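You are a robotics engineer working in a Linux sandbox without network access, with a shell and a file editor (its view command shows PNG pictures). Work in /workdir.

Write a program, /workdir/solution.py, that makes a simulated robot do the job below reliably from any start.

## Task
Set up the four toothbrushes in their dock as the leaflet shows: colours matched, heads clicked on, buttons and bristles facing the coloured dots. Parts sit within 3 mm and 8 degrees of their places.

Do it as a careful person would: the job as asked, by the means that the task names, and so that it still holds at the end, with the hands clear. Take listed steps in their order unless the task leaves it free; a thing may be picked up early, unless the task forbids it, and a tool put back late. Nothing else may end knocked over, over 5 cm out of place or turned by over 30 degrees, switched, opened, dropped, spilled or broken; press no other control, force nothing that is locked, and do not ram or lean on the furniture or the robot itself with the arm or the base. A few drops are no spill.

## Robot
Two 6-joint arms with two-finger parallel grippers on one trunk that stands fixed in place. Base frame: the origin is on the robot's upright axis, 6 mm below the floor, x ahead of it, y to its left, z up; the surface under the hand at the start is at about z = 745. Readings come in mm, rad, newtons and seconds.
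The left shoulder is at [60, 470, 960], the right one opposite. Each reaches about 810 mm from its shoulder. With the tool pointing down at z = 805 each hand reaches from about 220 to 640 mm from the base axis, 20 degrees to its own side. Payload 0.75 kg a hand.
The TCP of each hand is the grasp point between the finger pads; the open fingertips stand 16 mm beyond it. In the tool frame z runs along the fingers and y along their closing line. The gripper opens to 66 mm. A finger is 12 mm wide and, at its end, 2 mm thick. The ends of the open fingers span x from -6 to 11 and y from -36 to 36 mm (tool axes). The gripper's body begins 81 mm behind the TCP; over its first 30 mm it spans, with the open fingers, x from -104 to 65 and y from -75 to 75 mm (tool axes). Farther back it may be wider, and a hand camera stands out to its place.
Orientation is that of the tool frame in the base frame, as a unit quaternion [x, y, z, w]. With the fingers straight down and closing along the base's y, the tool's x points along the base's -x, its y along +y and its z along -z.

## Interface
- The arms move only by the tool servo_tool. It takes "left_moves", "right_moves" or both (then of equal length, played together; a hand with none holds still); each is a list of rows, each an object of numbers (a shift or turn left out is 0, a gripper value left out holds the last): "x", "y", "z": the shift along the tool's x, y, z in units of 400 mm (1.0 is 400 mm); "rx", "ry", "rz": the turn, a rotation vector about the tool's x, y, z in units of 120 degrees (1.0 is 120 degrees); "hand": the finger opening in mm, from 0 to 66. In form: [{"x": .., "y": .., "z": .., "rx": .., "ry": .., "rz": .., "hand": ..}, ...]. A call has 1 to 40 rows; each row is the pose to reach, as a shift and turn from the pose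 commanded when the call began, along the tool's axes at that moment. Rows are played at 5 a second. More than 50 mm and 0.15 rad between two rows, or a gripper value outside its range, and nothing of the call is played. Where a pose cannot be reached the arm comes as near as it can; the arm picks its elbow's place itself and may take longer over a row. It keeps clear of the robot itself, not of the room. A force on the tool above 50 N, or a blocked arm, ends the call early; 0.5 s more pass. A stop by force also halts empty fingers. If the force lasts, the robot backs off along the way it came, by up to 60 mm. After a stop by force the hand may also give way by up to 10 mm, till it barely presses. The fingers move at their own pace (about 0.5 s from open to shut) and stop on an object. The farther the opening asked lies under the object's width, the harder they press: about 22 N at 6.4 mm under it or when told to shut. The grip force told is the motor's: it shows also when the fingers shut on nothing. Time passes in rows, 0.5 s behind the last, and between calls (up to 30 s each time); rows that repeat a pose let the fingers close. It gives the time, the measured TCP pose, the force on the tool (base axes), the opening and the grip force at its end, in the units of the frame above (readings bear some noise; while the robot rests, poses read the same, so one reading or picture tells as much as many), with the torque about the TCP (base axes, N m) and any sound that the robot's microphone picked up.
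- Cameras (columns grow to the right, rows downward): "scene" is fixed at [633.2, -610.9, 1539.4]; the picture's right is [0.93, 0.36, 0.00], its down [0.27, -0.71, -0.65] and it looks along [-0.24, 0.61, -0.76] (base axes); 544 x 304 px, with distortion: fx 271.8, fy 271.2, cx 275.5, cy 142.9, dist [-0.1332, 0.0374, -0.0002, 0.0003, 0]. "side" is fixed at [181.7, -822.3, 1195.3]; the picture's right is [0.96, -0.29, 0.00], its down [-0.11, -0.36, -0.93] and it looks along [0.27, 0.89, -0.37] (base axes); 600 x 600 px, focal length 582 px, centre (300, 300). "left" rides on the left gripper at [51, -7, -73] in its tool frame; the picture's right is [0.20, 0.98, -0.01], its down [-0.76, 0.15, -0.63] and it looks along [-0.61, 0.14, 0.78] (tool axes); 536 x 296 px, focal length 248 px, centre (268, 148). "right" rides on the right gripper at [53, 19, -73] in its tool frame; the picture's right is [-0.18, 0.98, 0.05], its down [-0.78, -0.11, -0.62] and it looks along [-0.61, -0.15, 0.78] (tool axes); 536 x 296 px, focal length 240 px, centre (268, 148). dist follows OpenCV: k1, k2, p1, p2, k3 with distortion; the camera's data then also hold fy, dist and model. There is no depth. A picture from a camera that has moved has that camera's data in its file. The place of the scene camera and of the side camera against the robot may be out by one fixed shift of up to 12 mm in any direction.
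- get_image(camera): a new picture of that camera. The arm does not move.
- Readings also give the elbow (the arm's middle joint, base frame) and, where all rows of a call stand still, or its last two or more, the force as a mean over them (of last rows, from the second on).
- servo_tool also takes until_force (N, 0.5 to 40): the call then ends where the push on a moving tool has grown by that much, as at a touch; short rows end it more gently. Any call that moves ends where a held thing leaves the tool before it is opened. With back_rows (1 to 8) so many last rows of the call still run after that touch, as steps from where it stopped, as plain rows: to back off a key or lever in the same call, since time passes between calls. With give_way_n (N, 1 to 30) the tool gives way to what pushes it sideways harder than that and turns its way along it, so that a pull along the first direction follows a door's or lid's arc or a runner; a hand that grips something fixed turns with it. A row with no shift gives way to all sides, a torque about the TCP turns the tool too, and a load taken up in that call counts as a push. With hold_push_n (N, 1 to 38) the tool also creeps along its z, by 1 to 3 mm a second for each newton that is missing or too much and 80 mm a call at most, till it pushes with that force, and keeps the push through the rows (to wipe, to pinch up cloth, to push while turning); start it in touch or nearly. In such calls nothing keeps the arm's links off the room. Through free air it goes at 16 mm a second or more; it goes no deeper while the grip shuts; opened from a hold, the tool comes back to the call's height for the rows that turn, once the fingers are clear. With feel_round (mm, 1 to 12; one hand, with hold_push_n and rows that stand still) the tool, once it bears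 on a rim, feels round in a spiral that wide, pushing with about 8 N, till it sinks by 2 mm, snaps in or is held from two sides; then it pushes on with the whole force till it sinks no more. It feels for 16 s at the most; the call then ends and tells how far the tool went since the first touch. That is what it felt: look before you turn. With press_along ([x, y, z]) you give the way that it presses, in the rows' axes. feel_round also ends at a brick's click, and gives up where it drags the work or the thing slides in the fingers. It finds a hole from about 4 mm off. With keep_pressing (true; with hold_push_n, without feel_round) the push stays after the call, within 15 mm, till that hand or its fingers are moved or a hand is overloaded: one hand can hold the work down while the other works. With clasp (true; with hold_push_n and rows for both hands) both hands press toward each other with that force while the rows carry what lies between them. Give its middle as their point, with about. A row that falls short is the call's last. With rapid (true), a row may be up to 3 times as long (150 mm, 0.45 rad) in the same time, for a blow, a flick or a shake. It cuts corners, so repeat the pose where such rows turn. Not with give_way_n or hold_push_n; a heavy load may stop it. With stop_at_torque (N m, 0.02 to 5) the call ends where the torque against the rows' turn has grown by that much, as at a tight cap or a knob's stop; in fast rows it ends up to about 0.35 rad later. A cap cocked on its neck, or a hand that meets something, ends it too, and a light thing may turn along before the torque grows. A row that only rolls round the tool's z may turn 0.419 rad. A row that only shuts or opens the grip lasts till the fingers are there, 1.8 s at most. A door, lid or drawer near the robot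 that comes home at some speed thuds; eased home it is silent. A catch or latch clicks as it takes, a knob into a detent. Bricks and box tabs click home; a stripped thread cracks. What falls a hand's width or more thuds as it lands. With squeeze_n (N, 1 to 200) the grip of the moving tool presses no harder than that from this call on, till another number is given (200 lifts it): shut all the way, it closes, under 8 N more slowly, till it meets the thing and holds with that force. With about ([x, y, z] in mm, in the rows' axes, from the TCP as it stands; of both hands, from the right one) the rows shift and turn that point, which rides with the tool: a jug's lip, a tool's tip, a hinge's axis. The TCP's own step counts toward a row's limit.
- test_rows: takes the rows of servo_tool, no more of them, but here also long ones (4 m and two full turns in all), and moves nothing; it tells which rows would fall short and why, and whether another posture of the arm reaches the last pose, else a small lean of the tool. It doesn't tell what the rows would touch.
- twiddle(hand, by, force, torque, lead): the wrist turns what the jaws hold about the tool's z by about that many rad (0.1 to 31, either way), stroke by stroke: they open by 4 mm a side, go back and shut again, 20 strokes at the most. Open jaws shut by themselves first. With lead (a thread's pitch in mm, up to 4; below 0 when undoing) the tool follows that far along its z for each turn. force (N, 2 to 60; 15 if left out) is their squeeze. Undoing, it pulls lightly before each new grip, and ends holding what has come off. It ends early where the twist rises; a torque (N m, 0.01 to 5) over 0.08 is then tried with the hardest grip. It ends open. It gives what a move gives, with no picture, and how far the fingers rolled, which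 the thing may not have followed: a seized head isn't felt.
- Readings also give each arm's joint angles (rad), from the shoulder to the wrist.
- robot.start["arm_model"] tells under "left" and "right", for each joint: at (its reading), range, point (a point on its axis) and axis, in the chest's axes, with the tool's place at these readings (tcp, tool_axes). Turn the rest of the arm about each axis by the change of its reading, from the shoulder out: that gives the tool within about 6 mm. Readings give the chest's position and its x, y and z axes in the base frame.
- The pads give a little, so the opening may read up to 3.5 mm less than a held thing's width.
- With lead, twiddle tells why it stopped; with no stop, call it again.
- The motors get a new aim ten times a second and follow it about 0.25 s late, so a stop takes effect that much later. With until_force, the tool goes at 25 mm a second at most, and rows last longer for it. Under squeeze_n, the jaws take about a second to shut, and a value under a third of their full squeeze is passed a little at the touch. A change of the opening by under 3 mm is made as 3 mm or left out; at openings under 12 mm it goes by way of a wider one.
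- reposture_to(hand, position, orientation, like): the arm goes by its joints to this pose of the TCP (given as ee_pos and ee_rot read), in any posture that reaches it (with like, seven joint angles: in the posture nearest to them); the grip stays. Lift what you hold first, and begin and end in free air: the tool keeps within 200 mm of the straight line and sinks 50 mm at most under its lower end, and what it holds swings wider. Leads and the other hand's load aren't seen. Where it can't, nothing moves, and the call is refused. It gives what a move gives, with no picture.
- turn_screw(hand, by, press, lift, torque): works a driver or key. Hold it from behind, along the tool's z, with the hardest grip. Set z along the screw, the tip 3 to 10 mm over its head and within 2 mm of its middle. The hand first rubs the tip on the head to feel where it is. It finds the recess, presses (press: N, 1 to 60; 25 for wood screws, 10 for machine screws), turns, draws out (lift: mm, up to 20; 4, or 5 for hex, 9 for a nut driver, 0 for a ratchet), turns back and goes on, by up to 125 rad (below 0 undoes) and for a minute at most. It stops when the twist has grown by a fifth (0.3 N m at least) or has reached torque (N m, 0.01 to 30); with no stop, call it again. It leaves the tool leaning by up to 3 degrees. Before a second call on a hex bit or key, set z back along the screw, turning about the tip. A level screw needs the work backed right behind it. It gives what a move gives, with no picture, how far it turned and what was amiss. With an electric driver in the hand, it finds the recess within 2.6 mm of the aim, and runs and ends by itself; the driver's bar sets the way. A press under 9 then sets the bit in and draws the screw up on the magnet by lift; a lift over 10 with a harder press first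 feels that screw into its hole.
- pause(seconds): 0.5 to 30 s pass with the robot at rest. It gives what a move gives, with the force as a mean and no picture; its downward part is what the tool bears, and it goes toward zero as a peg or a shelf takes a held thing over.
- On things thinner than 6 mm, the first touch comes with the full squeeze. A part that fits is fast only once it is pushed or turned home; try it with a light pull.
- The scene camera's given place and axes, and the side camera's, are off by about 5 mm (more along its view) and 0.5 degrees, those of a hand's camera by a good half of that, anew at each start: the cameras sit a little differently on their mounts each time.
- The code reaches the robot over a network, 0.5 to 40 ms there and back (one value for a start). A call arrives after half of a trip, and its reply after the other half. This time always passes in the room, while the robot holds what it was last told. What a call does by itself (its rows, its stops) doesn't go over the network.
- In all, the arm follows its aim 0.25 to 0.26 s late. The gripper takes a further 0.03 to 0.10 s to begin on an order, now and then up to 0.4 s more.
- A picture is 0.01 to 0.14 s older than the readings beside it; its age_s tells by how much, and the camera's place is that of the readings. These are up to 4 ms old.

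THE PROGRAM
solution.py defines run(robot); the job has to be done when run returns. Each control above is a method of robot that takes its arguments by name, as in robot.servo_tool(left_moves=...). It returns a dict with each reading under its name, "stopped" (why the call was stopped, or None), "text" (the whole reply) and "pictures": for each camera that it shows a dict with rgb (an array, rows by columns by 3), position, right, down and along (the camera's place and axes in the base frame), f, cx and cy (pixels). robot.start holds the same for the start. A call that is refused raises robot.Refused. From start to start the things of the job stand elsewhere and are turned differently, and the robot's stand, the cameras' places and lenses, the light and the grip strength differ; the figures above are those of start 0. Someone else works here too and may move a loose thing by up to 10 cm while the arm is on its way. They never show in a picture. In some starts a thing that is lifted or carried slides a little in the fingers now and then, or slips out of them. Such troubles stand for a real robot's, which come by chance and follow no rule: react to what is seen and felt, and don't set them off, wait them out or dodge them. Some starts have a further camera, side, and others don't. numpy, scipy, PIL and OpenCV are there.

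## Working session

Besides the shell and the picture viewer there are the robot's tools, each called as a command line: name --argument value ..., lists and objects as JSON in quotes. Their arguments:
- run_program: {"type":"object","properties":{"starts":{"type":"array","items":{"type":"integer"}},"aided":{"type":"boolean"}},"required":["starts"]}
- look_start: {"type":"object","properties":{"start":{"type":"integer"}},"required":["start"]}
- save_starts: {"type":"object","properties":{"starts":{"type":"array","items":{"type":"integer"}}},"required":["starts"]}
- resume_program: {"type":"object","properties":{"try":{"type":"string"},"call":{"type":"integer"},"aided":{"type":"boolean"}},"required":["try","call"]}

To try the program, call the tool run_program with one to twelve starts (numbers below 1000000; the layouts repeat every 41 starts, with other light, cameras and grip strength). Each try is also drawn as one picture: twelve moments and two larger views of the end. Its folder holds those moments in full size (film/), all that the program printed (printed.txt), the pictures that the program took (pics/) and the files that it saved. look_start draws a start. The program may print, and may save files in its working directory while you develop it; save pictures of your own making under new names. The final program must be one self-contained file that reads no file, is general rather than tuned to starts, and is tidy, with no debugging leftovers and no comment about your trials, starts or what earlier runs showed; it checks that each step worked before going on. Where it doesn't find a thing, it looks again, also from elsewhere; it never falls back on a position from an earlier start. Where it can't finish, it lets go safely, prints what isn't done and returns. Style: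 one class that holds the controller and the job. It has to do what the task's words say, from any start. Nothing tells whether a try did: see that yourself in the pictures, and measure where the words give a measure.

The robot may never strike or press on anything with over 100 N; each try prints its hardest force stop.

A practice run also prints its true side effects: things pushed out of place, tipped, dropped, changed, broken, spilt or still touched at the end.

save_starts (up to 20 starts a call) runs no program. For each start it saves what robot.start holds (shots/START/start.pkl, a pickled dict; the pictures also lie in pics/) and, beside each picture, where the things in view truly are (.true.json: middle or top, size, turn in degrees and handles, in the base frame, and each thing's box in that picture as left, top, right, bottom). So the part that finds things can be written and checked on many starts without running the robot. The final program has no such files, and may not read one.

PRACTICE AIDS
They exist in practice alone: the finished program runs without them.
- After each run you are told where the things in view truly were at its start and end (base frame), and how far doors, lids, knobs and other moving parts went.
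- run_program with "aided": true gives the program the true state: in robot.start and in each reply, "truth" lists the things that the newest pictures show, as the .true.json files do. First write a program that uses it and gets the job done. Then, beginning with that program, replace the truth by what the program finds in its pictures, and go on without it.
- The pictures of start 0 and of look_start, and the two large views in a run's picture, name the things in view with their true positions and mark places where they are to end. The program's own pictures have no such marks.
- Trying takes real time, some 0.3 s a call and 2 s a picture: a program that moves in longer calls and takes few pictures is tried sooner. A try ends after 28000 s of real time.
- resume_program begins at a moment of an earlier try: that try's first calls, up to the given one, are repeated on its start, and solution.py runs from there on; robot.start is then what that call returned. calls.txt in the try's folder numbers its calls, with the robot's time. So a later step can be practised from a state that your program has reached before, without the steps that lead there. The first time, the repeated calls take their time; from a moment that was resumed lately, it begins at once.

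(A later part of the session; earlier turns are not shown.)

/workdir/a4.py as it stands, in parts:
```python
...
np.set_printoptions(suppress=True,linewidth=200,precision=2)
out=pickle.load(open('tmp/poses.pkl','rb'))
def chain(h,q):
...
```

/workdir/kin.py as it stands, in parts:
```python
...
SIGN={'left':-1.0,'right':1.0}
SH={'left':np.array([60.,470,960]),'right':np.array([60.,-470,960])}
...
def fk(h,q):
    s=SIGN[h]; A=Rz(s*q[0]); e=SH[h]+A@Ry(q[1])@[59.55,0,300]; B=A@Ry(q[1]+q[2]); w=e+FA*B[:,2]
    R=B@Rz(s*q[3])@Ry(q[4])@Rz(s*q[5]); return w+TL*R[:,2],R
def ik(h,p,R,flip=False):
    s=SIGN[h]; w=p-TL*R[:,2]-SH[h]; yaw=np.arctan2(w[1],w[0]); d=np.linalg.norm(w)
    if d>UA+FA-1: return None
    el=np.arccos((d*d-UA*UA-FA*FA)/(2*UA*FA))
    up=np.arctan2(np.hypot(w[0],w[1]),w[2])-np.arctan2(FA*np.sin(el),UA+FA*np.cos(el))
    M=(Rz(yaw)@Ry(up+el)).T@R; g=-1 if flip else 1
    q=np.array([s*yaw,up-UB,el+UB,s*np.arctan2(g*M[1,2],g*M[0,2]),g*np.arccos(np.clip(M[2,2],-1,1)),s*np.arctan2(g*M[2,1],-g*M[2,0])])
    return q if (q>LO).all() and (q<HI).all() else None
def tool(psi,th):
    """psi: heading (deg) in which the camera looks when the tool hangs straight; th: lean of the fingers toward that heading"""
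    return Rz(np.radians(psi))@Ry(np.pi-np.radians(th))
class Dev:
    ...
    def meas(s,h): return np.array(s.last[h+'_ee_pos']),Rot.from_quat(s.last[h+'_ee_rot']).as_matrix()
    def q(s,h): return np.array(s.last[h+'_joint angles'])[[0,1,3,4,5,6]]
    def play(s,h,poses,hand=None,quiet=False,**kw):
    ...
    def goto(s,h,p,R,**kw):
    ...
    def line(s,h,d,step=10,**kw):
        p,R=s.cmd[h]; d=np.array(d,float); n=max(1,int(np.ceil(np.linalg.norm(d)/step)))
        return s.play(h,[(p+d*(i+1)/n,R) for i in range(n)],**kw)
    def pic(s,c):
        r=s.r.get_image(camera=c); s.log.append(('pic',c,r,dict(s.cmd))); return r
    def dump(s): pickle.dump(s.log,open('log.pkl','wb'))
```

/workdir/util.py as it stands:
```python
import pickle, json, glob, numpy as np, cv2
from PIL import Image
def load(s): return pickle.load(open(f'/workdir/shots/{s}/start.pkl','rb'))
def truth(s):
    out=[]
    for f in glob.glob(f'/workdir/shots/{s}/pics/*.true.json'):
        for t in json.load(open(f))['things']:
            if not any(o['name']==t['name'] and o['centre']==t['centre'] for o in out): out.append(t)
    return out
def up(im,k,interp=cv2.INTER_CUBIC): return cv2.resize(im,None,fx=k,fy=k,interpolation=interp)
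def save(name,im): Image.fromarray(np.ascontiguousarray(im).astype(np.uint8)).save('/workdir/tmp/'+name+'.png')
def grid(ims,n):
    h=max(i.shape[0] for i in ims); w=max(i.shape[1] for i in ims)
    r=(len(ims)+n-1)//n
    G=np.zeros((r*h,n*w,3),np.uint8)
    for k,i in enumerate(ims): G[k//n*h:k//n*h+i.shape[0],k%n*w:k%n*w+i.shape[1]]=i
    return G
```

```bash
cd /workdir
cat > a5.py <<'E'
from util import *; from kin import *
from scipy.optimize import least_squares
np.set_printoptions(suppress=True,linewidth=200,precision=2)
out=pickle.load(open('tmp/poses.pkl','rb'))
ex=lambda r:Rot.from_rotvec(r).as_matrix()
sd=np.r_[np.radians([.7,.5,.5,2.3,1.3,2.5]),4,4,4,np.radians([.4,.4]),3,3,3,np.radians([.3,.3,.3])]
res={}
for run,V in out.items():
  for h in SIGN:
    def F(x):
        r=[x/sd]
        for v in V:
            if v['h']!=h: continue
            q=np.array(v['read'][h+'_joint angles'])[[0,1,3,4,5,6]]; p0,R0=fk(h,q); p1,R1=fk(h,q+x[:6]); B=ex([*x[9:11],0])
            p1=SH[h]+x[6:9]+B@(p1-SH[h]); R1=B@R1
            c=p1+R1@(R0.T@(v['c']-p0)+x[11:14]); R=R1@ex(x[14:17])@R0.T
            cov=np.linalg.inv(v['H'])*.3**2+np.diag([.1]*3+[.0003]*3)**2; Wt=np.linalg.cholesky(np.linalg.inv(cov)).T
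            r.append(Wt@(np.r_[c-v['c'],Rot.from_matrix(R).as_rotvec()]-v['x']))
        return np.concatenate(r)
    r=least_squares(F,0*sd,x_scale=sd); print(run,h,r.fun[17:].std().round(2),r.x/sd); res[run[-2:],h]=r.x.round(5).tolist()
open('cal_dev.py','w').write('CAL='+repr(res)+'\n')
E
python3 a5.py; cat > dev2.py <<'E'
ex=lambda r:Rot.from_rotvec(r).as_matrix()
class Dev2(Dev):
    key='30'
    def true(s,h,p,R):
        x=np.array(CAL[s.key,h]); q=ik(h,p,R); p1,R1=fk(h,q+x[:6]); B=ex([*x[9:11],0])
        return SH[h]+x[6:9]+B@(p1-SH[h]),B@R1
    def read(s,h,p,R):
        x=np.array(CAL[s.key,h]); B=ex([*x[9:11],0]); q=ik(h,SH[h]+B.T@(np.array(p)-SH[h]-x[6:9]),B.T@R)
        return fk(h,q-x[:6])
    def fine(s,h,p,R,tol=.7,n=10,**kw):
        p,R=s.read(h,p,R); qt=ik(h,p,R); b=np.array([2,15,3.5,3,3.5,2])*1e-3; out=[]
        for i in range(n):
            pm,Rm=s.meas(h); qm=ik(h,pm,Rm); qc=ik(h,*s.cmd[h]); out.append(round(float(np.linalg.norm(pm-p)),1))
            if out[-1]<tol: break
            s.play(h,[fk(h,qc+(qt-qm)*(1+i*.15*(np.arange(6)==1)))]*3,quiet=True,**kw)
        print('fine',out)
    def go(s,h,p,R,**kw): return s.goto(h,*s.read(h,p,R),**kw)
E
cat > e3.py <<'E'
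def run(robot):
    D=Dev2(robot)
    def look(h,target,R,dist):
        R=np.array(R); D.go(h,np.array(target)-R@(np.array([52,0,-73])+dist*np.array([-.38,0,.925])),R,quiet=True); D.play(h,[D.cmd[h]]*4,quiet=True); D.pic(h)
    # head
    R=tool(5,0)
    D.go('right',(444,-255,900),R,hand=34); D.fine('right',(444,-255,840),R); D.go('right',(444,-255,798),R); D.fine('right',(444,-255,790),R); D.pic('right')
    D.play('right',[D.cmd['right']]*3,hand=0); D.pic('right'); D.line('right',(0,0,150),25); D.pic('right')
    D.go('right',(400,0,1000),tool(50,0)); D.pic('right')
    look('left',(400,0,980),tool(-40,60),130)
    D.go('left',(300,200,1050),tool(-50,60))
    D.go('right',(350,-10,1000),tool(75,80)); 
    look('left',(357,20,995),tool(-85,70),125)
    look('left',(357,20,995),tool(-65,70),250)
    # gripper views
    D.go('right',(350,-100,1000),tool(0,0));look('left',(350,-100,1120),tool(-85,65),330)
    D.go('right',(350,-100,1000),tool(90,0));D.pic('left')
    D.go('right',(350,-100,1000),tool(-90,0));D.pic('left')
    D.go('right',(300,-300,1000),tool(50,0))
    # handle
    R=tool(-3,0)
    D.go('left',(379,250,1000),R); D.go('left',(379,250,920),R); D.fine('left',(379,250,915),R); D.go('left',(379,250,860),R); D.fine('left',(379,250,845),R); D.pic('left')
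    D.play('left',[D.cmd['left']]*3,hand=0); D.pic('left'); D.line('left',(0,0,200),25); D.pic('left')
    D.go('left',(350,30,1080),tool(60,0)); look('right',(350,30,1050),tool(60,55),190)
    look('right',(350,30,985),tool(60,65),130)
    D.go('right',(300,-300,1000),tool(50,30))
    D.dump()
E
cat kin.py cal_dev.py dev2.py e3.py > solution.py
```

```text
005_start30 left 0.54 [ 0.72 -0.73 -0.42 -1.13 -0.63  0.45 -1.56 -0.94 -0.22  0.14  1.2  -0.28  0.13  0.33  0.66  0.94 -0.13]
005_start30 right 0.66 [ 0.28  0.3   1.07  0.26 -1.08 -0.98  0.31 -0.67  0.33  0.37 -0.52  1.36  0.91 -1.81  0.27 -0.79 -0.17]
005_start14 left 0.66 [ 1.61  0.42 -0.86 -1.6   0.2  -0.3  -0.45 -0.77  0.04  0.38  0.27  0.23  0.67 -2.2   0.06  0.1   0.  ]
005_start14 right 0.74 [-0.98 -0.16  0.35  1.15 -0.76 -2.15 -0.42 -0.76  0.88  0.29  0.45  0.66 -0.14 -1.03 -0.13 -1.23 -0.28]
005_start33 left 0.87 [ 0.58  0.65 -0.76 -0.79 -1.48 -0.32 -2.13 -0.77  0.02 -0.11  0.14 -0.08  0.38  0.06 -0.7  -0.51  0.05]
005_start33 right 0.64 [ 0.64  0.04 -0.09 -0.48  0.55 -0.05  0.81 -0.01  0.41 -0.29  0.32 -1.34  0.07  1.36 -0.25  0.89 -0.11]
```

run_program --starts '[30]' --aided true

```text
start 30: the program crashed; ended at 1 s after 2 calls; force stops 0; side effects: none; picture: runs/006_start30/film.png
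truly, at the start (base frame, mm): toothbrush dock middle [439.0, 55.0, 750.0], turned -118.0 degrees; pink toothbrush handle middle [507.0, 243.0, 812.0], turned -50.0 degrees; pink marker ring middle [394.0, -144.0, 739.0], turned -125.0 degrees; blue toothbrush handle middle [379.0, 250.0, 812.0], turned -93.0 degrees; blue marker ring middle [397.0, -221.0, 739.0], turned -140.0 degrees; green toothbrush handle middle [276.0, 257.0, 812.0], turned -38.0 degrees; green marker ring middle [458.0, -152.0, 739.0], turned 28.0 degrees; purple toothbrush handle middle [518.0, 428.0, 812.0], turned -109.0 degrees; purple marker ring middle [566.0, -133.0, 739.0], turned -152.0 degrees; brush head middle [444.0, -255.0, 780.0], turned -84.0 degrees; brush head middle [460.0, -298.0, 780.0], turned -85.0 degrees; brush head middle [496.0, -355.0, 780.0], turned -65.0 degrees; brush head middle [497.0, -404.0, 780.0], turned -90.0 degrees; brush head holder middle [483.0, -342.0, 747.0], turned -70.0 degrees; leaflet middle [747.0, -177.0, 862.0], turned -79.0 degrees
truly, at the end (base frame, mm): toothbrush dock middle [439.0, 55.0, 750.0], turned -118.0 degrees; pink toothbrush handle middle [507.0, 243.0, 812.0], turned -50.0 degrees; pink marker ring middle [394.0, -144.0, 739.0], turned -125.0 degrees; blue toothbrush handle middle [379.0, 250.0, 812.0], turned -93.0 degrees; blue marker ring middle [397.0, -221.0, 739.0], turned -140.0 degrees; green toothbrush handle middle [276.0, 257.0, 812.0], turned -38.0 degrees; green marker ring middle [458.0, -152.0, 739.0], turned 28.0 degrees; purple toothbrush handle middle [518.0, 428.0, 812.0], turned -109.0 degrees; purple marker ring middle [566.0, -133.0, 739.0], turned -152.0 degrees; brush head middle [444.0,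 -255.0, 780.0], turned -84.0 degrees; brush head middle [460.0, -298.0, 780.0], turned -85.0 degrees; brush head middle [496.0, -355.0, 780.0], turned -65.0 degrees; brush head middle [497.0, -404.0, 780.0], turned -90.0 degrees; brush head holder middle [483.0, -342.0, 747.0], turned -70.0 degrees; leaflet middle [747.0, -177.0, 862.0], turned -79.0 degrees
right t 1.4 at [ 444.1 -254.4  908.1] err [1.4 2.  7.6] [ 0.5 -0.7  0.2] F [1.1, 0.3, 3.0] w 34.0 0.1 None [] ["right joints allow a turn about the tool's z of: [2.443, -3.491]"]
Traceback (most recent call last):
  File "solution.py", line 87, in run
    D.go('right',(444,-255,900),R,hand=34); D.fine('right',(444,-255,840),R); D.go('right',(444,-255,798),R); D.fine('right',(444,-255,790),R); D.pic('right')
                                            ~~~~~~^^^^^^^^^^^^^^^^^^^^^^^^^^
  File "solution.py", line 78, in fine
    s.play(h,[fk(h,qc+(qt-qm)*(1+i*.15*(np.arange(6)==1)))]*3,quiet=True,**kw)
    ~~~~~~^^^^^^^^^^^^^^^^^^^^^^^^^^^^^^^^^^^^^^^^^^^^^^^^^^^^^^^^^^^^^^^^^^^^
  File "solution.py", line 40, in play
    s.last=s.r.servo_tool(**{h+'_moves':rows},**kw); s.cmd[h]=(p,R)
           ~~~~~~~~~~~~~~^^^^^^^^^^^^^^^^^^^^^^^^^^
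Refused: row 1 steps farther than a row can; nothing moved
```

```bash
cd /workdir; cat > dry.py <<'E'
from util import *; import kin, runpy, io, contextlib
from kin import *
class Fake:
    def __init__(s):
        s.start=load(30); s.start['truth']=truth(30); s.st=dict(s.start); s.cmd={h:(np.array(s.st[h+'_ee_pos']),Rot.from_quat(s.st[h+'_ee_rot']).as_matrix()) for h in SIGN}
    def get_image(s,camera): return dict(s.start)
    def pause(s,seconds): return dict(s.st)
    def servo_tool(s,**kw):
        for h in SIGN:
            if h+'_moves' in kw:
                r=kw[h+'_moves'][-1]; p,R=s.cmd[h]; p=p+R@[r.get(k,0)*400 for k in 'xyz']; R=R@Rot.from_rotvec([r.get('r'+k,0)*np.radians(120) for k in 'xyz']).as_matrix(); s.cmd[h]=(p,R)
                s.st[h+'_ee_pos']=list(p); s.st[h+'_ee_rot']=Rot.from_matrix(R).as_quat(); s.st[h+'_joint angles']=np.insert(ik(h,p,R),2,0)
        return dict(s.st)
import os; os.chdir('tmp')
with contextlib.redirect_stdout(io.StringIO()): runpy.run_path('../solution.py')['run'](Fake())
print('dry ok')
E
sed -i "s/D.fine('right',(444,-255,840),R)/D.go('right',(444,-255,845),R); D.fine('right',(444,-255,840),R)/" e3.py; cat kin.py cal_dev.py dev2.py e3.py > solution.py; python3 dry.py 2>&1 | tail -12
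```

```text
    with contextlib.redirect_stdout(io.StringIO()): runpy.run_path('../solution.py')['run'](Fake())
                                                    ~~~~~~~~~~~~~~~~~~~~~~~~~~~~~~~~~~~~~~~^^^^^^^^
  File "../solution.py", line 89, in run
    D.go('right',(400,0,1000),tool(50,0)); D.pic('right')
    ~~~~^^^^^^^^^^^^^^^^^^^^^^^^^^^^^^^^^
  File "../solution.py", line 80, in go
    def go(s,h,p,R,**kw): return s.goto(h,*s.read(h,p,R),**kw)
                                           ~~~~~~^^^^^^^
  File "../solution.py", line 72, in read
    return fk(h,q-x[:6])
                ~^~~~~~
TypeError: unsupported operand type(s) for -: 'NoneType' and 'float'
```

```bash
cd /workdir; sed -i "s/(400,0,1000),tool(50,0)/(350,-50,1000),tool(50,0)/; s/look('left',(400,0,980)/look('left',(350,-50,980)/; s/(350,30,1080)/(330,100,1080)/; s/(350,30,1050)/(330,100,1050)/; s/(350,30,985)/(330,100,985)/" e3.py; cat kin.py cal_dev.py dev2.py e3.py > solution.py; python3 dry.py 2>&1 | tail -12
```

```text
dry ok
```

run_program --starts '[30]'

```text
start 30: the program ran to its end; ended at 125 s after 83 calls; force stops 0; side effects: tb head is still touched; tb blue is still touched; picture: runs/007_start30/film.png
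truly, at the start (base frame, mm): toothbrush dock middle [439.0, 55.0, 750.0], turned -118.0 degrees; pink toothbrush handle middle [507.0, 243.0, 812.0], turned -50.0 degrees; pink marker ring middle [394.0, -144.0, 739.0], turned -125.0 degrees; blue toothbrush handle middle [379.0, 250.0, 812.0], turned -93.0 degrees; blue marker ring middle [397.0, -221.0, 739.0], turned -140.0 degrees; green toothbrush handle middle [276.0, 257.0, 812.0], turned -38.0 degrees; green marker ring middle [458.0, -152.0, 739.0], turned 28.0 degrees; purple toothbrush handle middle [518.0, 428.0, 812.0], turned -109.0 degrees; purple marker ring middle [566.0, -133.0, 739.0], turned -152.0 degrees; brush head middle [444.0, -255.0, 780.0], turned -84.0 degrees; brush head middle [460.0, -298.0, 780.0], turned -85.0 degrees; brush head middle [496.0, -355.0, 780.0], turned -65.0 degrees; brush head middle [497.0, -404.0, 780.0], turned -90.0 degrees; brush head holder middle [483.0, -342.0, 747.0], turned -70.0 degrees; leaflet middle [747.0, -177.0, 862.0], turned -79.0 degrees
truly, at the end (base frame, mm): toothbrush dock middle [439.0, 55.0, 750.0], turned -118.0 degrees; pink toothbrush handle middle [507.0, 243.0, 812.0], turned -50.0 degrees; pink marker ring middle [394.0, -144.0, 739.0], turned -125.0 degrees; blue toothbrush handle middle [327.0, 103.0, 1047.0], turned -29.0 degrees; blue marker ring middle [397.0, -221.0, 739.0], turned -140.0 degrees; green toothbrush handle middle [276.0, 257.0, 812.0], turned -38.0 degrees; green marker ring middle [458.0, -152.0, 739.0], turned 28.0 degrees; purple toothbrush handle middle [518.0, 428.0, 812.0], turned -109.0 degrees; purple marker ring middle [566.0, -133.0, 739.0], turned -152.0 degrees; brush head middle [304.0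, -293.0, 991.0], turned -44.0 degrees; brush head middle [460.0, -298.0, 780.0], turned -86.0 degrees; brush head middle [496.0, -355.0, 780.0], turned -65.0 degrees; brush head middle [497.0, -404.0, 780.0], turned -90.0 degrees; brush head holder middle [483.0, -342.0, 747.0], turned -70.0 degrees
 t 36.2 at [ 304.9  204.  1046.3] err [-0.  -1.  -1.4] [-0.2  0.4 -0. ] F [3.2, -3.3, 1.7] w 66.0 0.0 None [] ["left joints allow a turn about the tool's z of: [2.618, -3.491]"]
right t 42.2 at [347.6  -3.5 993.9] err [ -0.8   1.7 -11.2] [-0.9  0.5  0.6] F [1.8, 3.7, -2.1] w 10.5 33.1 None [] ["right joints allow a turn about the tool's z of: [5.585, -0.524]"]
right t 55.8 at [ 350.3 -104.2 1002.5] err [ 0.3 -2.3  1.7] [ 0.  -0.4  0.2] F [-3.4, -5.3, -2.3] w 10.5 33.4 None [] ["right joints allow a turn about the tool's z of: [2.094, -4.014]"]
right t 63.2 at [ 350.3 -103.3 1003.4] err [ 0.3 -1.4  2.6] [-0.1 -0.4 -0.1] F [-3.8, -5.0, -2.2] w 10.5 33.3 None [] ["right joints allow a turn about the tool's z of: [3.665, -2.443]"]
right t 70.2 at [ 349.9 -103.3 1003.4] err [-0.1 -1.4  2.6] [-0.2 -0.5  0.2] F [-1.4, -2.4, -0.5] w 10.5 33.1 None [] ["right joints allow a turn about the tool's z of: [0.524, -5.585]"]
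right t 75.8 at [ 299.7 -300.6  998.6] err [ 1.1  0.6 -2.3] [-0.   0.2 -0.2] F [3.1, 3.8, 0.9] w 10.5 33.1 None [] ["right joints allow a turn about the tool's z of: [3.142, -2.793]"]
left t 80.4 at [ 377.6  252.6 1003. ] err [-1.4  1.5  2.6] [-1.  -0.4  0.1] F [-4.0, 2.4, -1.3] w 66.0 0.0 None [] ["left joints allow a turn about the tool's z of: [3.491, -2.443]"]
left t 81.7 at [381.  251.2 927.4] err [ 1.6 -0.7  6.9] [-1.2 -0.4 -0.2] F [0.4, -0.9, 2.0] w 66.0 0.1 None [] ["left joints allow a turn about the tool's z of: [3.491, -2.443]"]
fine [12.0, 0.7, 1.9, 1.9, 1.9, 2.0, 2.2, 1.7, 0.8, 0.8]
left t 94.3 at [381.1 250.  868.3] err [ 1.2 -2.8  7.7] [-0.8 -0.7  0.1] F [1.4, 0.0, 2.3] w 66.0 0.1 None [] ["left joints allow a turn about the tool's z of: [3.491, -2.443]"]
fine [23.0, 1.9, 2.7, 2.9, 1.6, 1.4, 1.2, 1.1, 1.6, 2.3]
left t 107.1 at [380.8 252.6 847.7] err [-2.4 -1.2 -3.4] [-0.3  0.7  0.1] F [3.2, -1.8, 1.1] w 24.8 33.0 None [] ["left joints allow a turn about the tool's z of: [3.491, -2.443]"]
left t 109.3 at [ 383.1  253.5 1038.3] err [ -0.1  -0.3 -12.8] [ 0.   1.6 -0.2] F [-0.2, 0.0, -3.9] w 24.8 33.2 None [] ["left joints allow a turn about the tool's z of: [3.491, -2.443]"]
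left t 112.2 at [ 329.8  105.7 1082.4] err [-0.   2.7  2.7] [-0.5 -0.2  0. ] F [-4.2, 5.9, -4.8] w 24.8 32.9 None [] ["left joints allow a turn about the tool's z of: [4.887, -1.047]"]
right t 124.6 at [ 299.3 -298.6  998.5] err [ 1.4  1.1 -0.7] [ 0.1 -0.2 -0.1] F [4.2, 2.5, 0.6] w 9.8 32.8 None [] ["right joints allow a turn about the tool's z of: [3.491, -2.618]"]
```

```bash
cd /workdir; grep fine runs/007_start30/printed.txt; python3 -c "
from util import *
L=pickle.load(open('runs/007_start30/log.pkl','rb'))
P=[l[2]['pictures'][l[1]]['rgb'] for l in L if l[0]=='pic']
save('a',grid([p[::-1,::-1] for p in P[:15]],3))
"
```

```text
fine [13.2, 0.8, 1.0, 3.6, 3.6, 2.8, 2.9, 1.4, 2.7, 2.7]
fine [15.7, 1.6, 1.6, 2.6, 2.3, 1.9, 2.0, 0.6]
fine [12.0, 0.7, 1.9, 1.9, 1.9, 2.0, 2.2, 1.7, 0.8, 0.8]
fine [23.0, 1.9, 2.7, 2.9, 1.6, 1.4, 1.2, 1.1, 1.6, 2.3]
```

View /workdir/tmp/a.png

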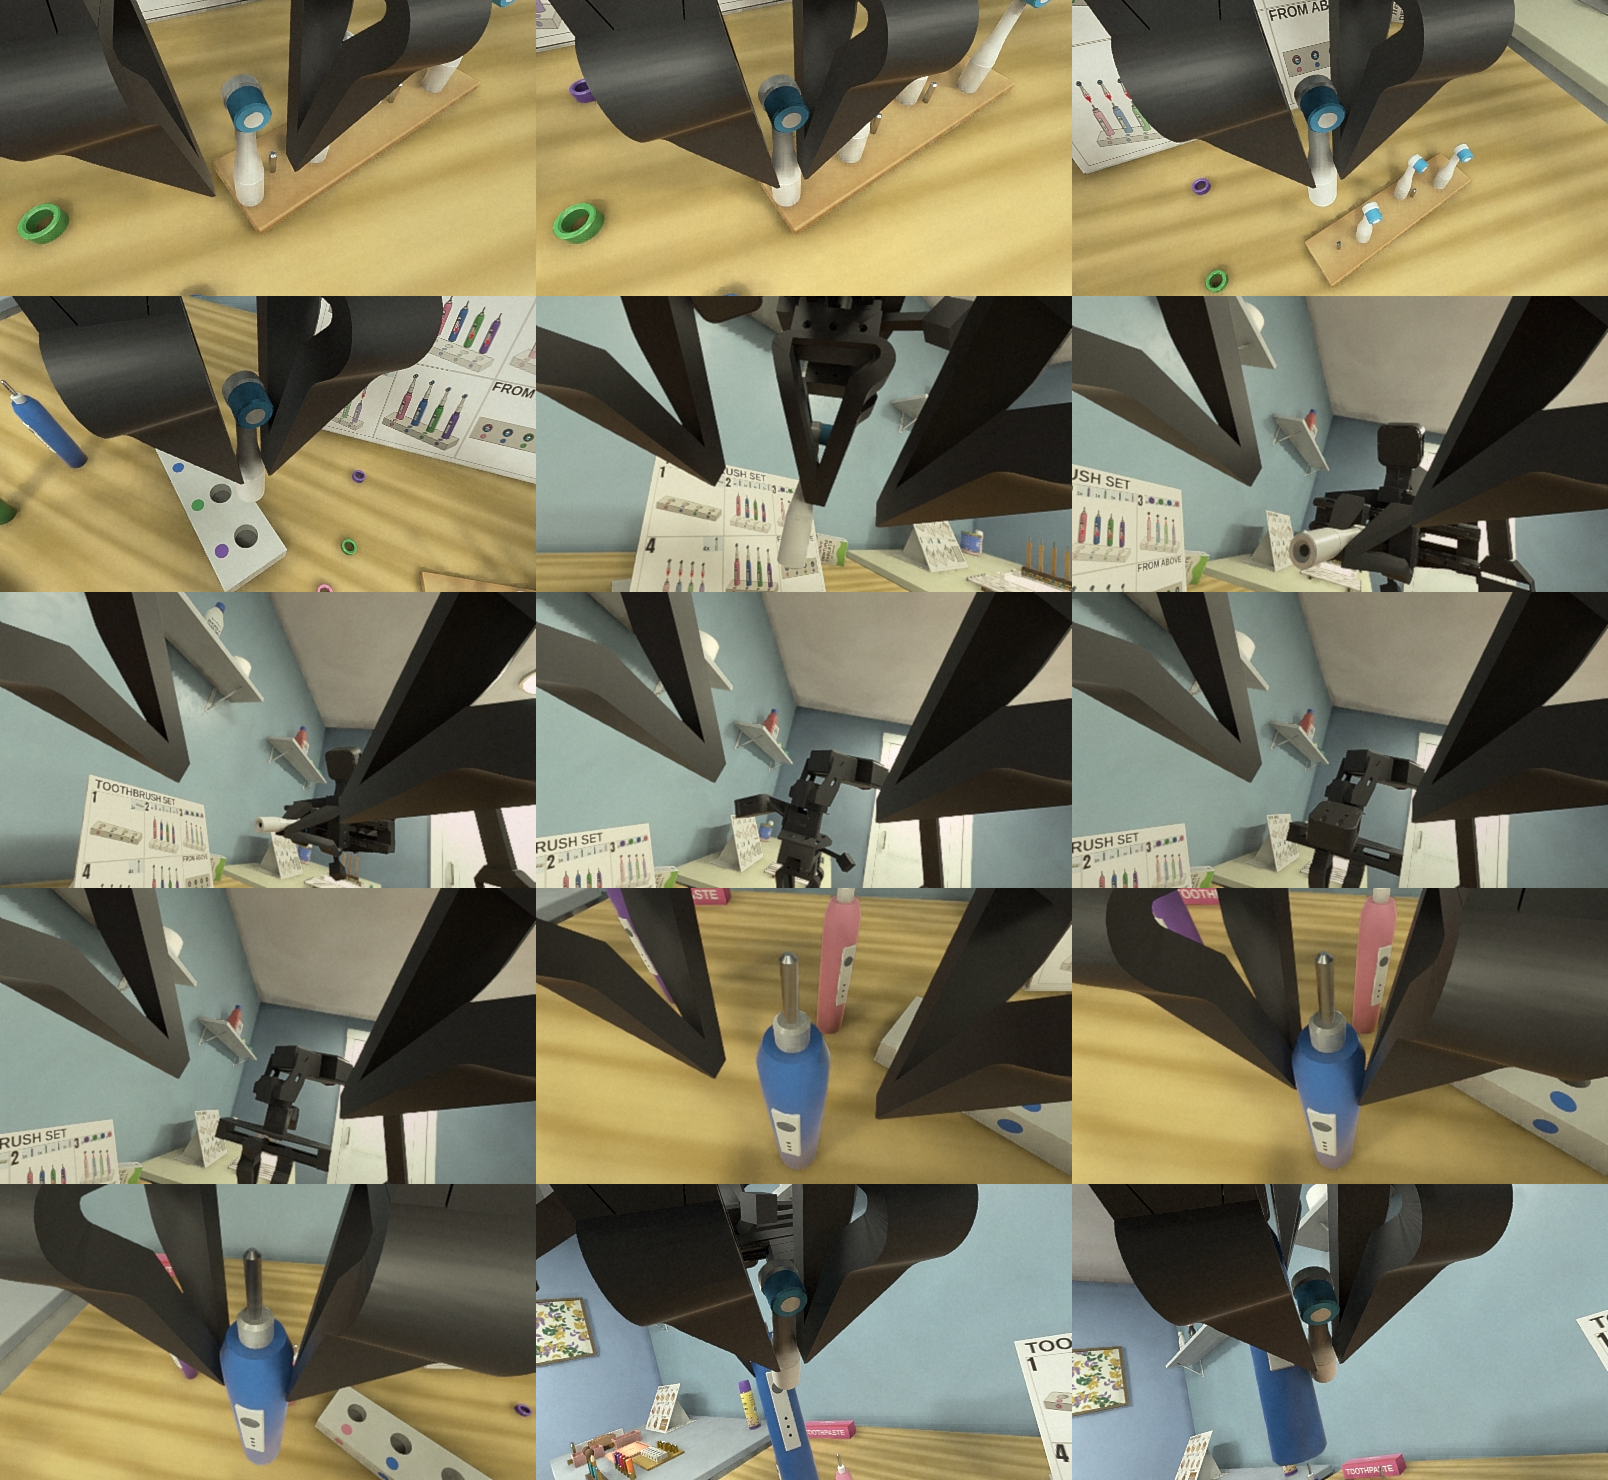

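```bash
cd /workdir; python3 -c "
from util import *
L=pickle.load(open('runs/007_start30/log.pkl','rb'))
P=[l[2]['pictures'][l[1]]['rgb'][::-1,::-1] for l in L if l[0]=='pic']
g=lambda im:(255*(im/255.)**.6)
L=pickle.load(open('runs/004_start0/log.pkl','rb'))
Q=[l[2]['pictures'][l[1]]['rgb'][::-1,::-1] for l in L if l[0]=='pic']
save('a',grid([up(P[5][225:285,205:265],8),up(g(P[4][120:280,190:350]),3),up(P[10][55:175,195:315],4),up(P[14][200:296,175:271],5),up(Q[9][198:258,230:290],8),up(Q[11][120:280,170:330],3),up(g(P[10][130:250,110:230]),4),up(g(P[10][130:250,320:440]),4),up(g(P[7][136:296,185:345]),3)],3))
"
```

```text
(no output)
```

View /workdir/tmp/a.png

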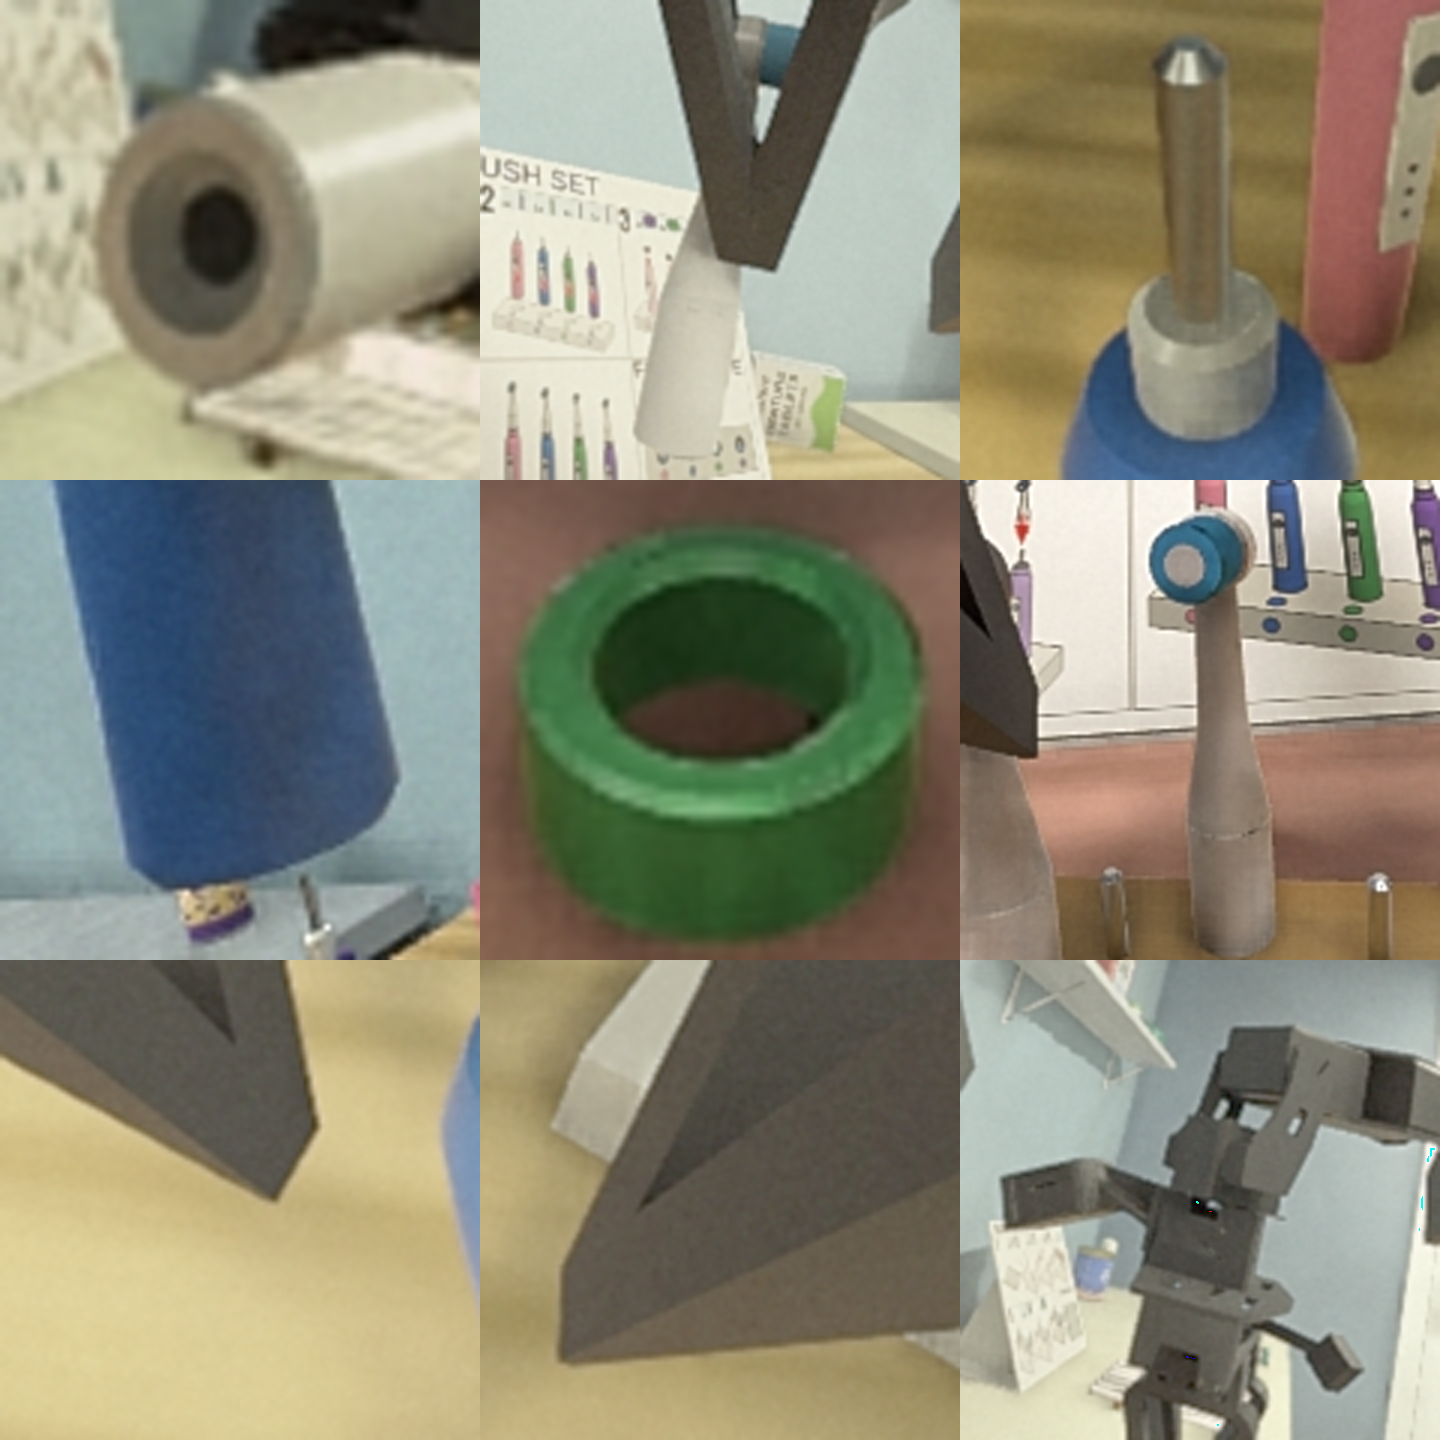

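```bash
cd /workdir; cat > a6.py <<'E'
from util import *; from kin import *
np.set_printoptions(suppress=True,linewidth=200,precision=1)
L=pickle.load(open(f'runs/007_start30/log.pkl','rb'))
h='right'; q0=None
for l in L[3:13]:
    if l[0]!='servo': continue
    r=l[2]; p,R=l[3][h]; qc=ik(h,p,R)*1000; qm=np.array(r[h+'_joint angles'])[[0,1,3,4,5,6]]*1000
    qi=ik(h,np.array(r[h+'_ee_pos']),Rot.from_quat(r[h+'_ee_rot']).as_matrix())*1000
    if q0 is None: q0=qi
    print(r['t'],r[h+'_ee_pos'],'cmd',qc-q0,'meas',qi-q0)
E
python3 a6.py; cat > e4.py <<'E'
def run(robot):
    D=Dev(robot); h='right'
    for p,R in [((440,-200,900),tool(0,0)),((520,50,920),tool(45,45))]:
        D.goto(h,p,R,quiet=True); q=ik(h,*D.cmd[h]); D.play(h,[D.cmd[h]]*8,quiet=True)
        for j in range(6):
            D.log.append(('mark',j,None,None))
            for k in list(range(0,10,1))+list(range(10,-10,-1))+list(range(-10,1,1)):
                D.play(h,[fk(h,q+k*[.001,.004,.0015,.002,.002,.002][j]*np.eye(6)[j])]*5,quiet=True)
            D.log.append(('mark','end',None,None))
    D.dump()
E
cat kin.py e4.py > solution.py
```

```text
3.6 [442.3, -256.1, 839.8] cmd [-3.4 13.   5.6  1.6 -2.1  3.3] meas [0. 0. 0. 0. 0. 0.]
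4.8 [442.5, -256.9, 839.8] cmd [-5.3 14.6  1.1  4.9  2.3  5.2] meas [-3.8 -0.7  1.1  5.2 -0.6 -2.6]
5.9 [441.2, -257.6, 837.5] cmd [-3.4 17.3 -4.4  3.   7.5  9.7] meas [-4.   6.8 -2.7  5.7  9.1  3. ]
7.0 [441.3, -257.7, 837.5] cmd [-1.4  9.4 -6.2  0.6  2.8  8.7] meas [-3.1  6.5 -2.1  2.6  8.   5.5]
8.2 [442.7, -257.2, 837.7] cmd [-0.3  1.3 -8.6  1.3 -0.7  5.1] meas [-4.4  7.2 -4.1  4.5  4.   3.3]
9.3 [442.4, -256.4, 837.5] cmd [ 2.2 -8.8 -8.9  0.1 -0.2  3.7] meas [-2.4  7.9 -4.6  4.4  3.7 -0.8]
10.5 [443.0, -255.4, 839.1] cmd [  2.6 -21.   -8.8  -1.    0.5   6.4] meas [ 0.2  4.9 -5.7  1.2  2.6  3.5]
11.6 [443.9, -255.1, 842.6] cmd [  0.6 -28.2  -7.5   1.1   2.4   4.8] meas [-1.4 -3.2 -5.5  4.   2.4  0.4]
12.7 [444.1, -255.4, 842.6] cmd [ -0.  -18.   -6.4   0.4   4.5   6.3] meas [-1.  -3.6 -4.8  0.9  1.3  2.5]
13.9 [443.3, -255.1, 842.8] cmd [-1.  -6.2 -6.   2.9  7.7  5.7] meas [-0.3 -3.5 -5.8  3.1  5.6 -0. ]
```

run_program --starts '[30]' --aided true

```text
start 30: the program ran to its end; ended at 766 s after 496 calls; force stops 0; side effects: none; picture: runs/008_start30/film.png
truly, at the start (base frame, mm): toothbrush dock middle [439.0, 55.0, 750.0], turned -118.0 degrees; pink toothbrush handle middle [507.0, 243.0, 812.0], turned -50.0 degrees; pink marker ring middle [394.0, -144.0, 739.0], turned -125.0 degrees; blue toothbrush handle middle [379.0, 250.0, 812.0], turned -93.0 degrees; blue marker ring middle [397.0, -221.0, 739.0], turned -140.0 degrees; green toothbrush handle middle [276.0, 257.0, 812.0], turned -38.0 degrees; green marker ring middle [458.0, -152.0, 739.0], turned 28.0 degrees; purple toothbrush handle middle [518.0, 428.0, 812.0], turned -109.0 degrees; purple marker ring middle [566.0, -133.0, 739.0], turned -152.0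 degrees; brush head middle [444.0, -255.0, 780.0], turned -84.0 degrees; brush head middle [460.0, -298.0, 780.0], turned -85.0 degrees; brush head middle [496.0, -355.0, 780.0], turned -65.0 degrees; brush head middle [497.0, -404.0, 780.0], turned -90.0 degrees; brush head holder middle [483.0, -342.0, 747.0], turned -70.0 degrees; leaflet middle [747.0, -177.0, 862.0], turned -79.0 degrees
truly, at the end (base frame, mm): toothbrush dock middle [439.0, 55.0, 750.0], turned -118.0 degrees; pink toothbrush handle middle [507.0, 243.0, 812.0], turned -50.0 degrees; pink marker ring middle [394.0, -144.0, 739.0], turned -125.0 degrees; blue toothbrush handle middle [379.0, 250.0, 812.0], turned -93.0 degrees; blue marker ring middle [397.0, -221.0, 739.0], turned -140.0 degrees; green toothbrush handle middle [276.0, 257.0, 812.0], turned -38.0 degrees; green marker ring middle [458.0, -152.0, 739.0], turned 28.0 degrees; purple toothbrush handle middle [518.0, 428.0, 812.0], turned -109.0 degrees; purple marker ring middle [566.0, -133.0, 739.0], turned -152.0 degrees; brush head middle [444.0, -255.0, 780.0], turned -84.0 degrees; brush head middle [460.0, -298.0, 780.0], turned -85.0 degrees; brush head middle [496.0, -355.0, 780.0], turned -65.0 degrees; brush head middle [497.0, -404.0, 780.0], turned -90.0 degrees; leaflet middle [747.0, -177.0, 862.0], turned -79.0 degrees; brush head holder middle [483.0, -342.0, 747.0], turned -70.0 degrees
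```

```bash
cd /workdir; cat > a7.py <<'E'
from util import *; from kin import *
np.set_printoptions(suppress=True,linewidth=200,precision=1)
ims=[]; h='right'
L=pickle.load(open(f'runs/008_start30/log.pkl','rb'))
on=False
cols=[(255,0,0),(0,160,0),(0,0,255),(200,150,0),(200,0,200),(0,180,180)]
for l in L:
    if l[0]=='mark':
        on=l[1]!='end'
        if on: C=[];M=[];J=l[1]
        else:
            C=np.array(C);M=np.array(M)
            im=np.full((330,400,3),255,np.uint8); k=4000 if J==1 else 7000
            P=lambda v:np.stack([np.arange(len(v))*9+10,165-v*k],1).astype(np.int32)
            for y in(-.01,.01): cv2.polylines(im,[P(np.full(41,y))],False,(220,220,220))
            cv2.polylines(im,[P(C[:,J]-C[0,J])],False,(0,0,0))
            for j in range(6): cv2.polylines(im,[P(M[:,j]-C[0,j])],False,cols[j],2 if j==J else 1)
            cv2.rectangle(im,(0,0),(399,329),(0,0,0)); ims.append(im)
    elif on:
        r=l[2]; C.append(ik(h,*l[3][h])); M.append(ik(h,np.array(r[h+'_ee_pos']),Rot.from_quat(r[h+'_ee_rot']).as_matrix()))
save('a',grid(ims,3))
E
python3 a7.py
```

```text
(no output)
```

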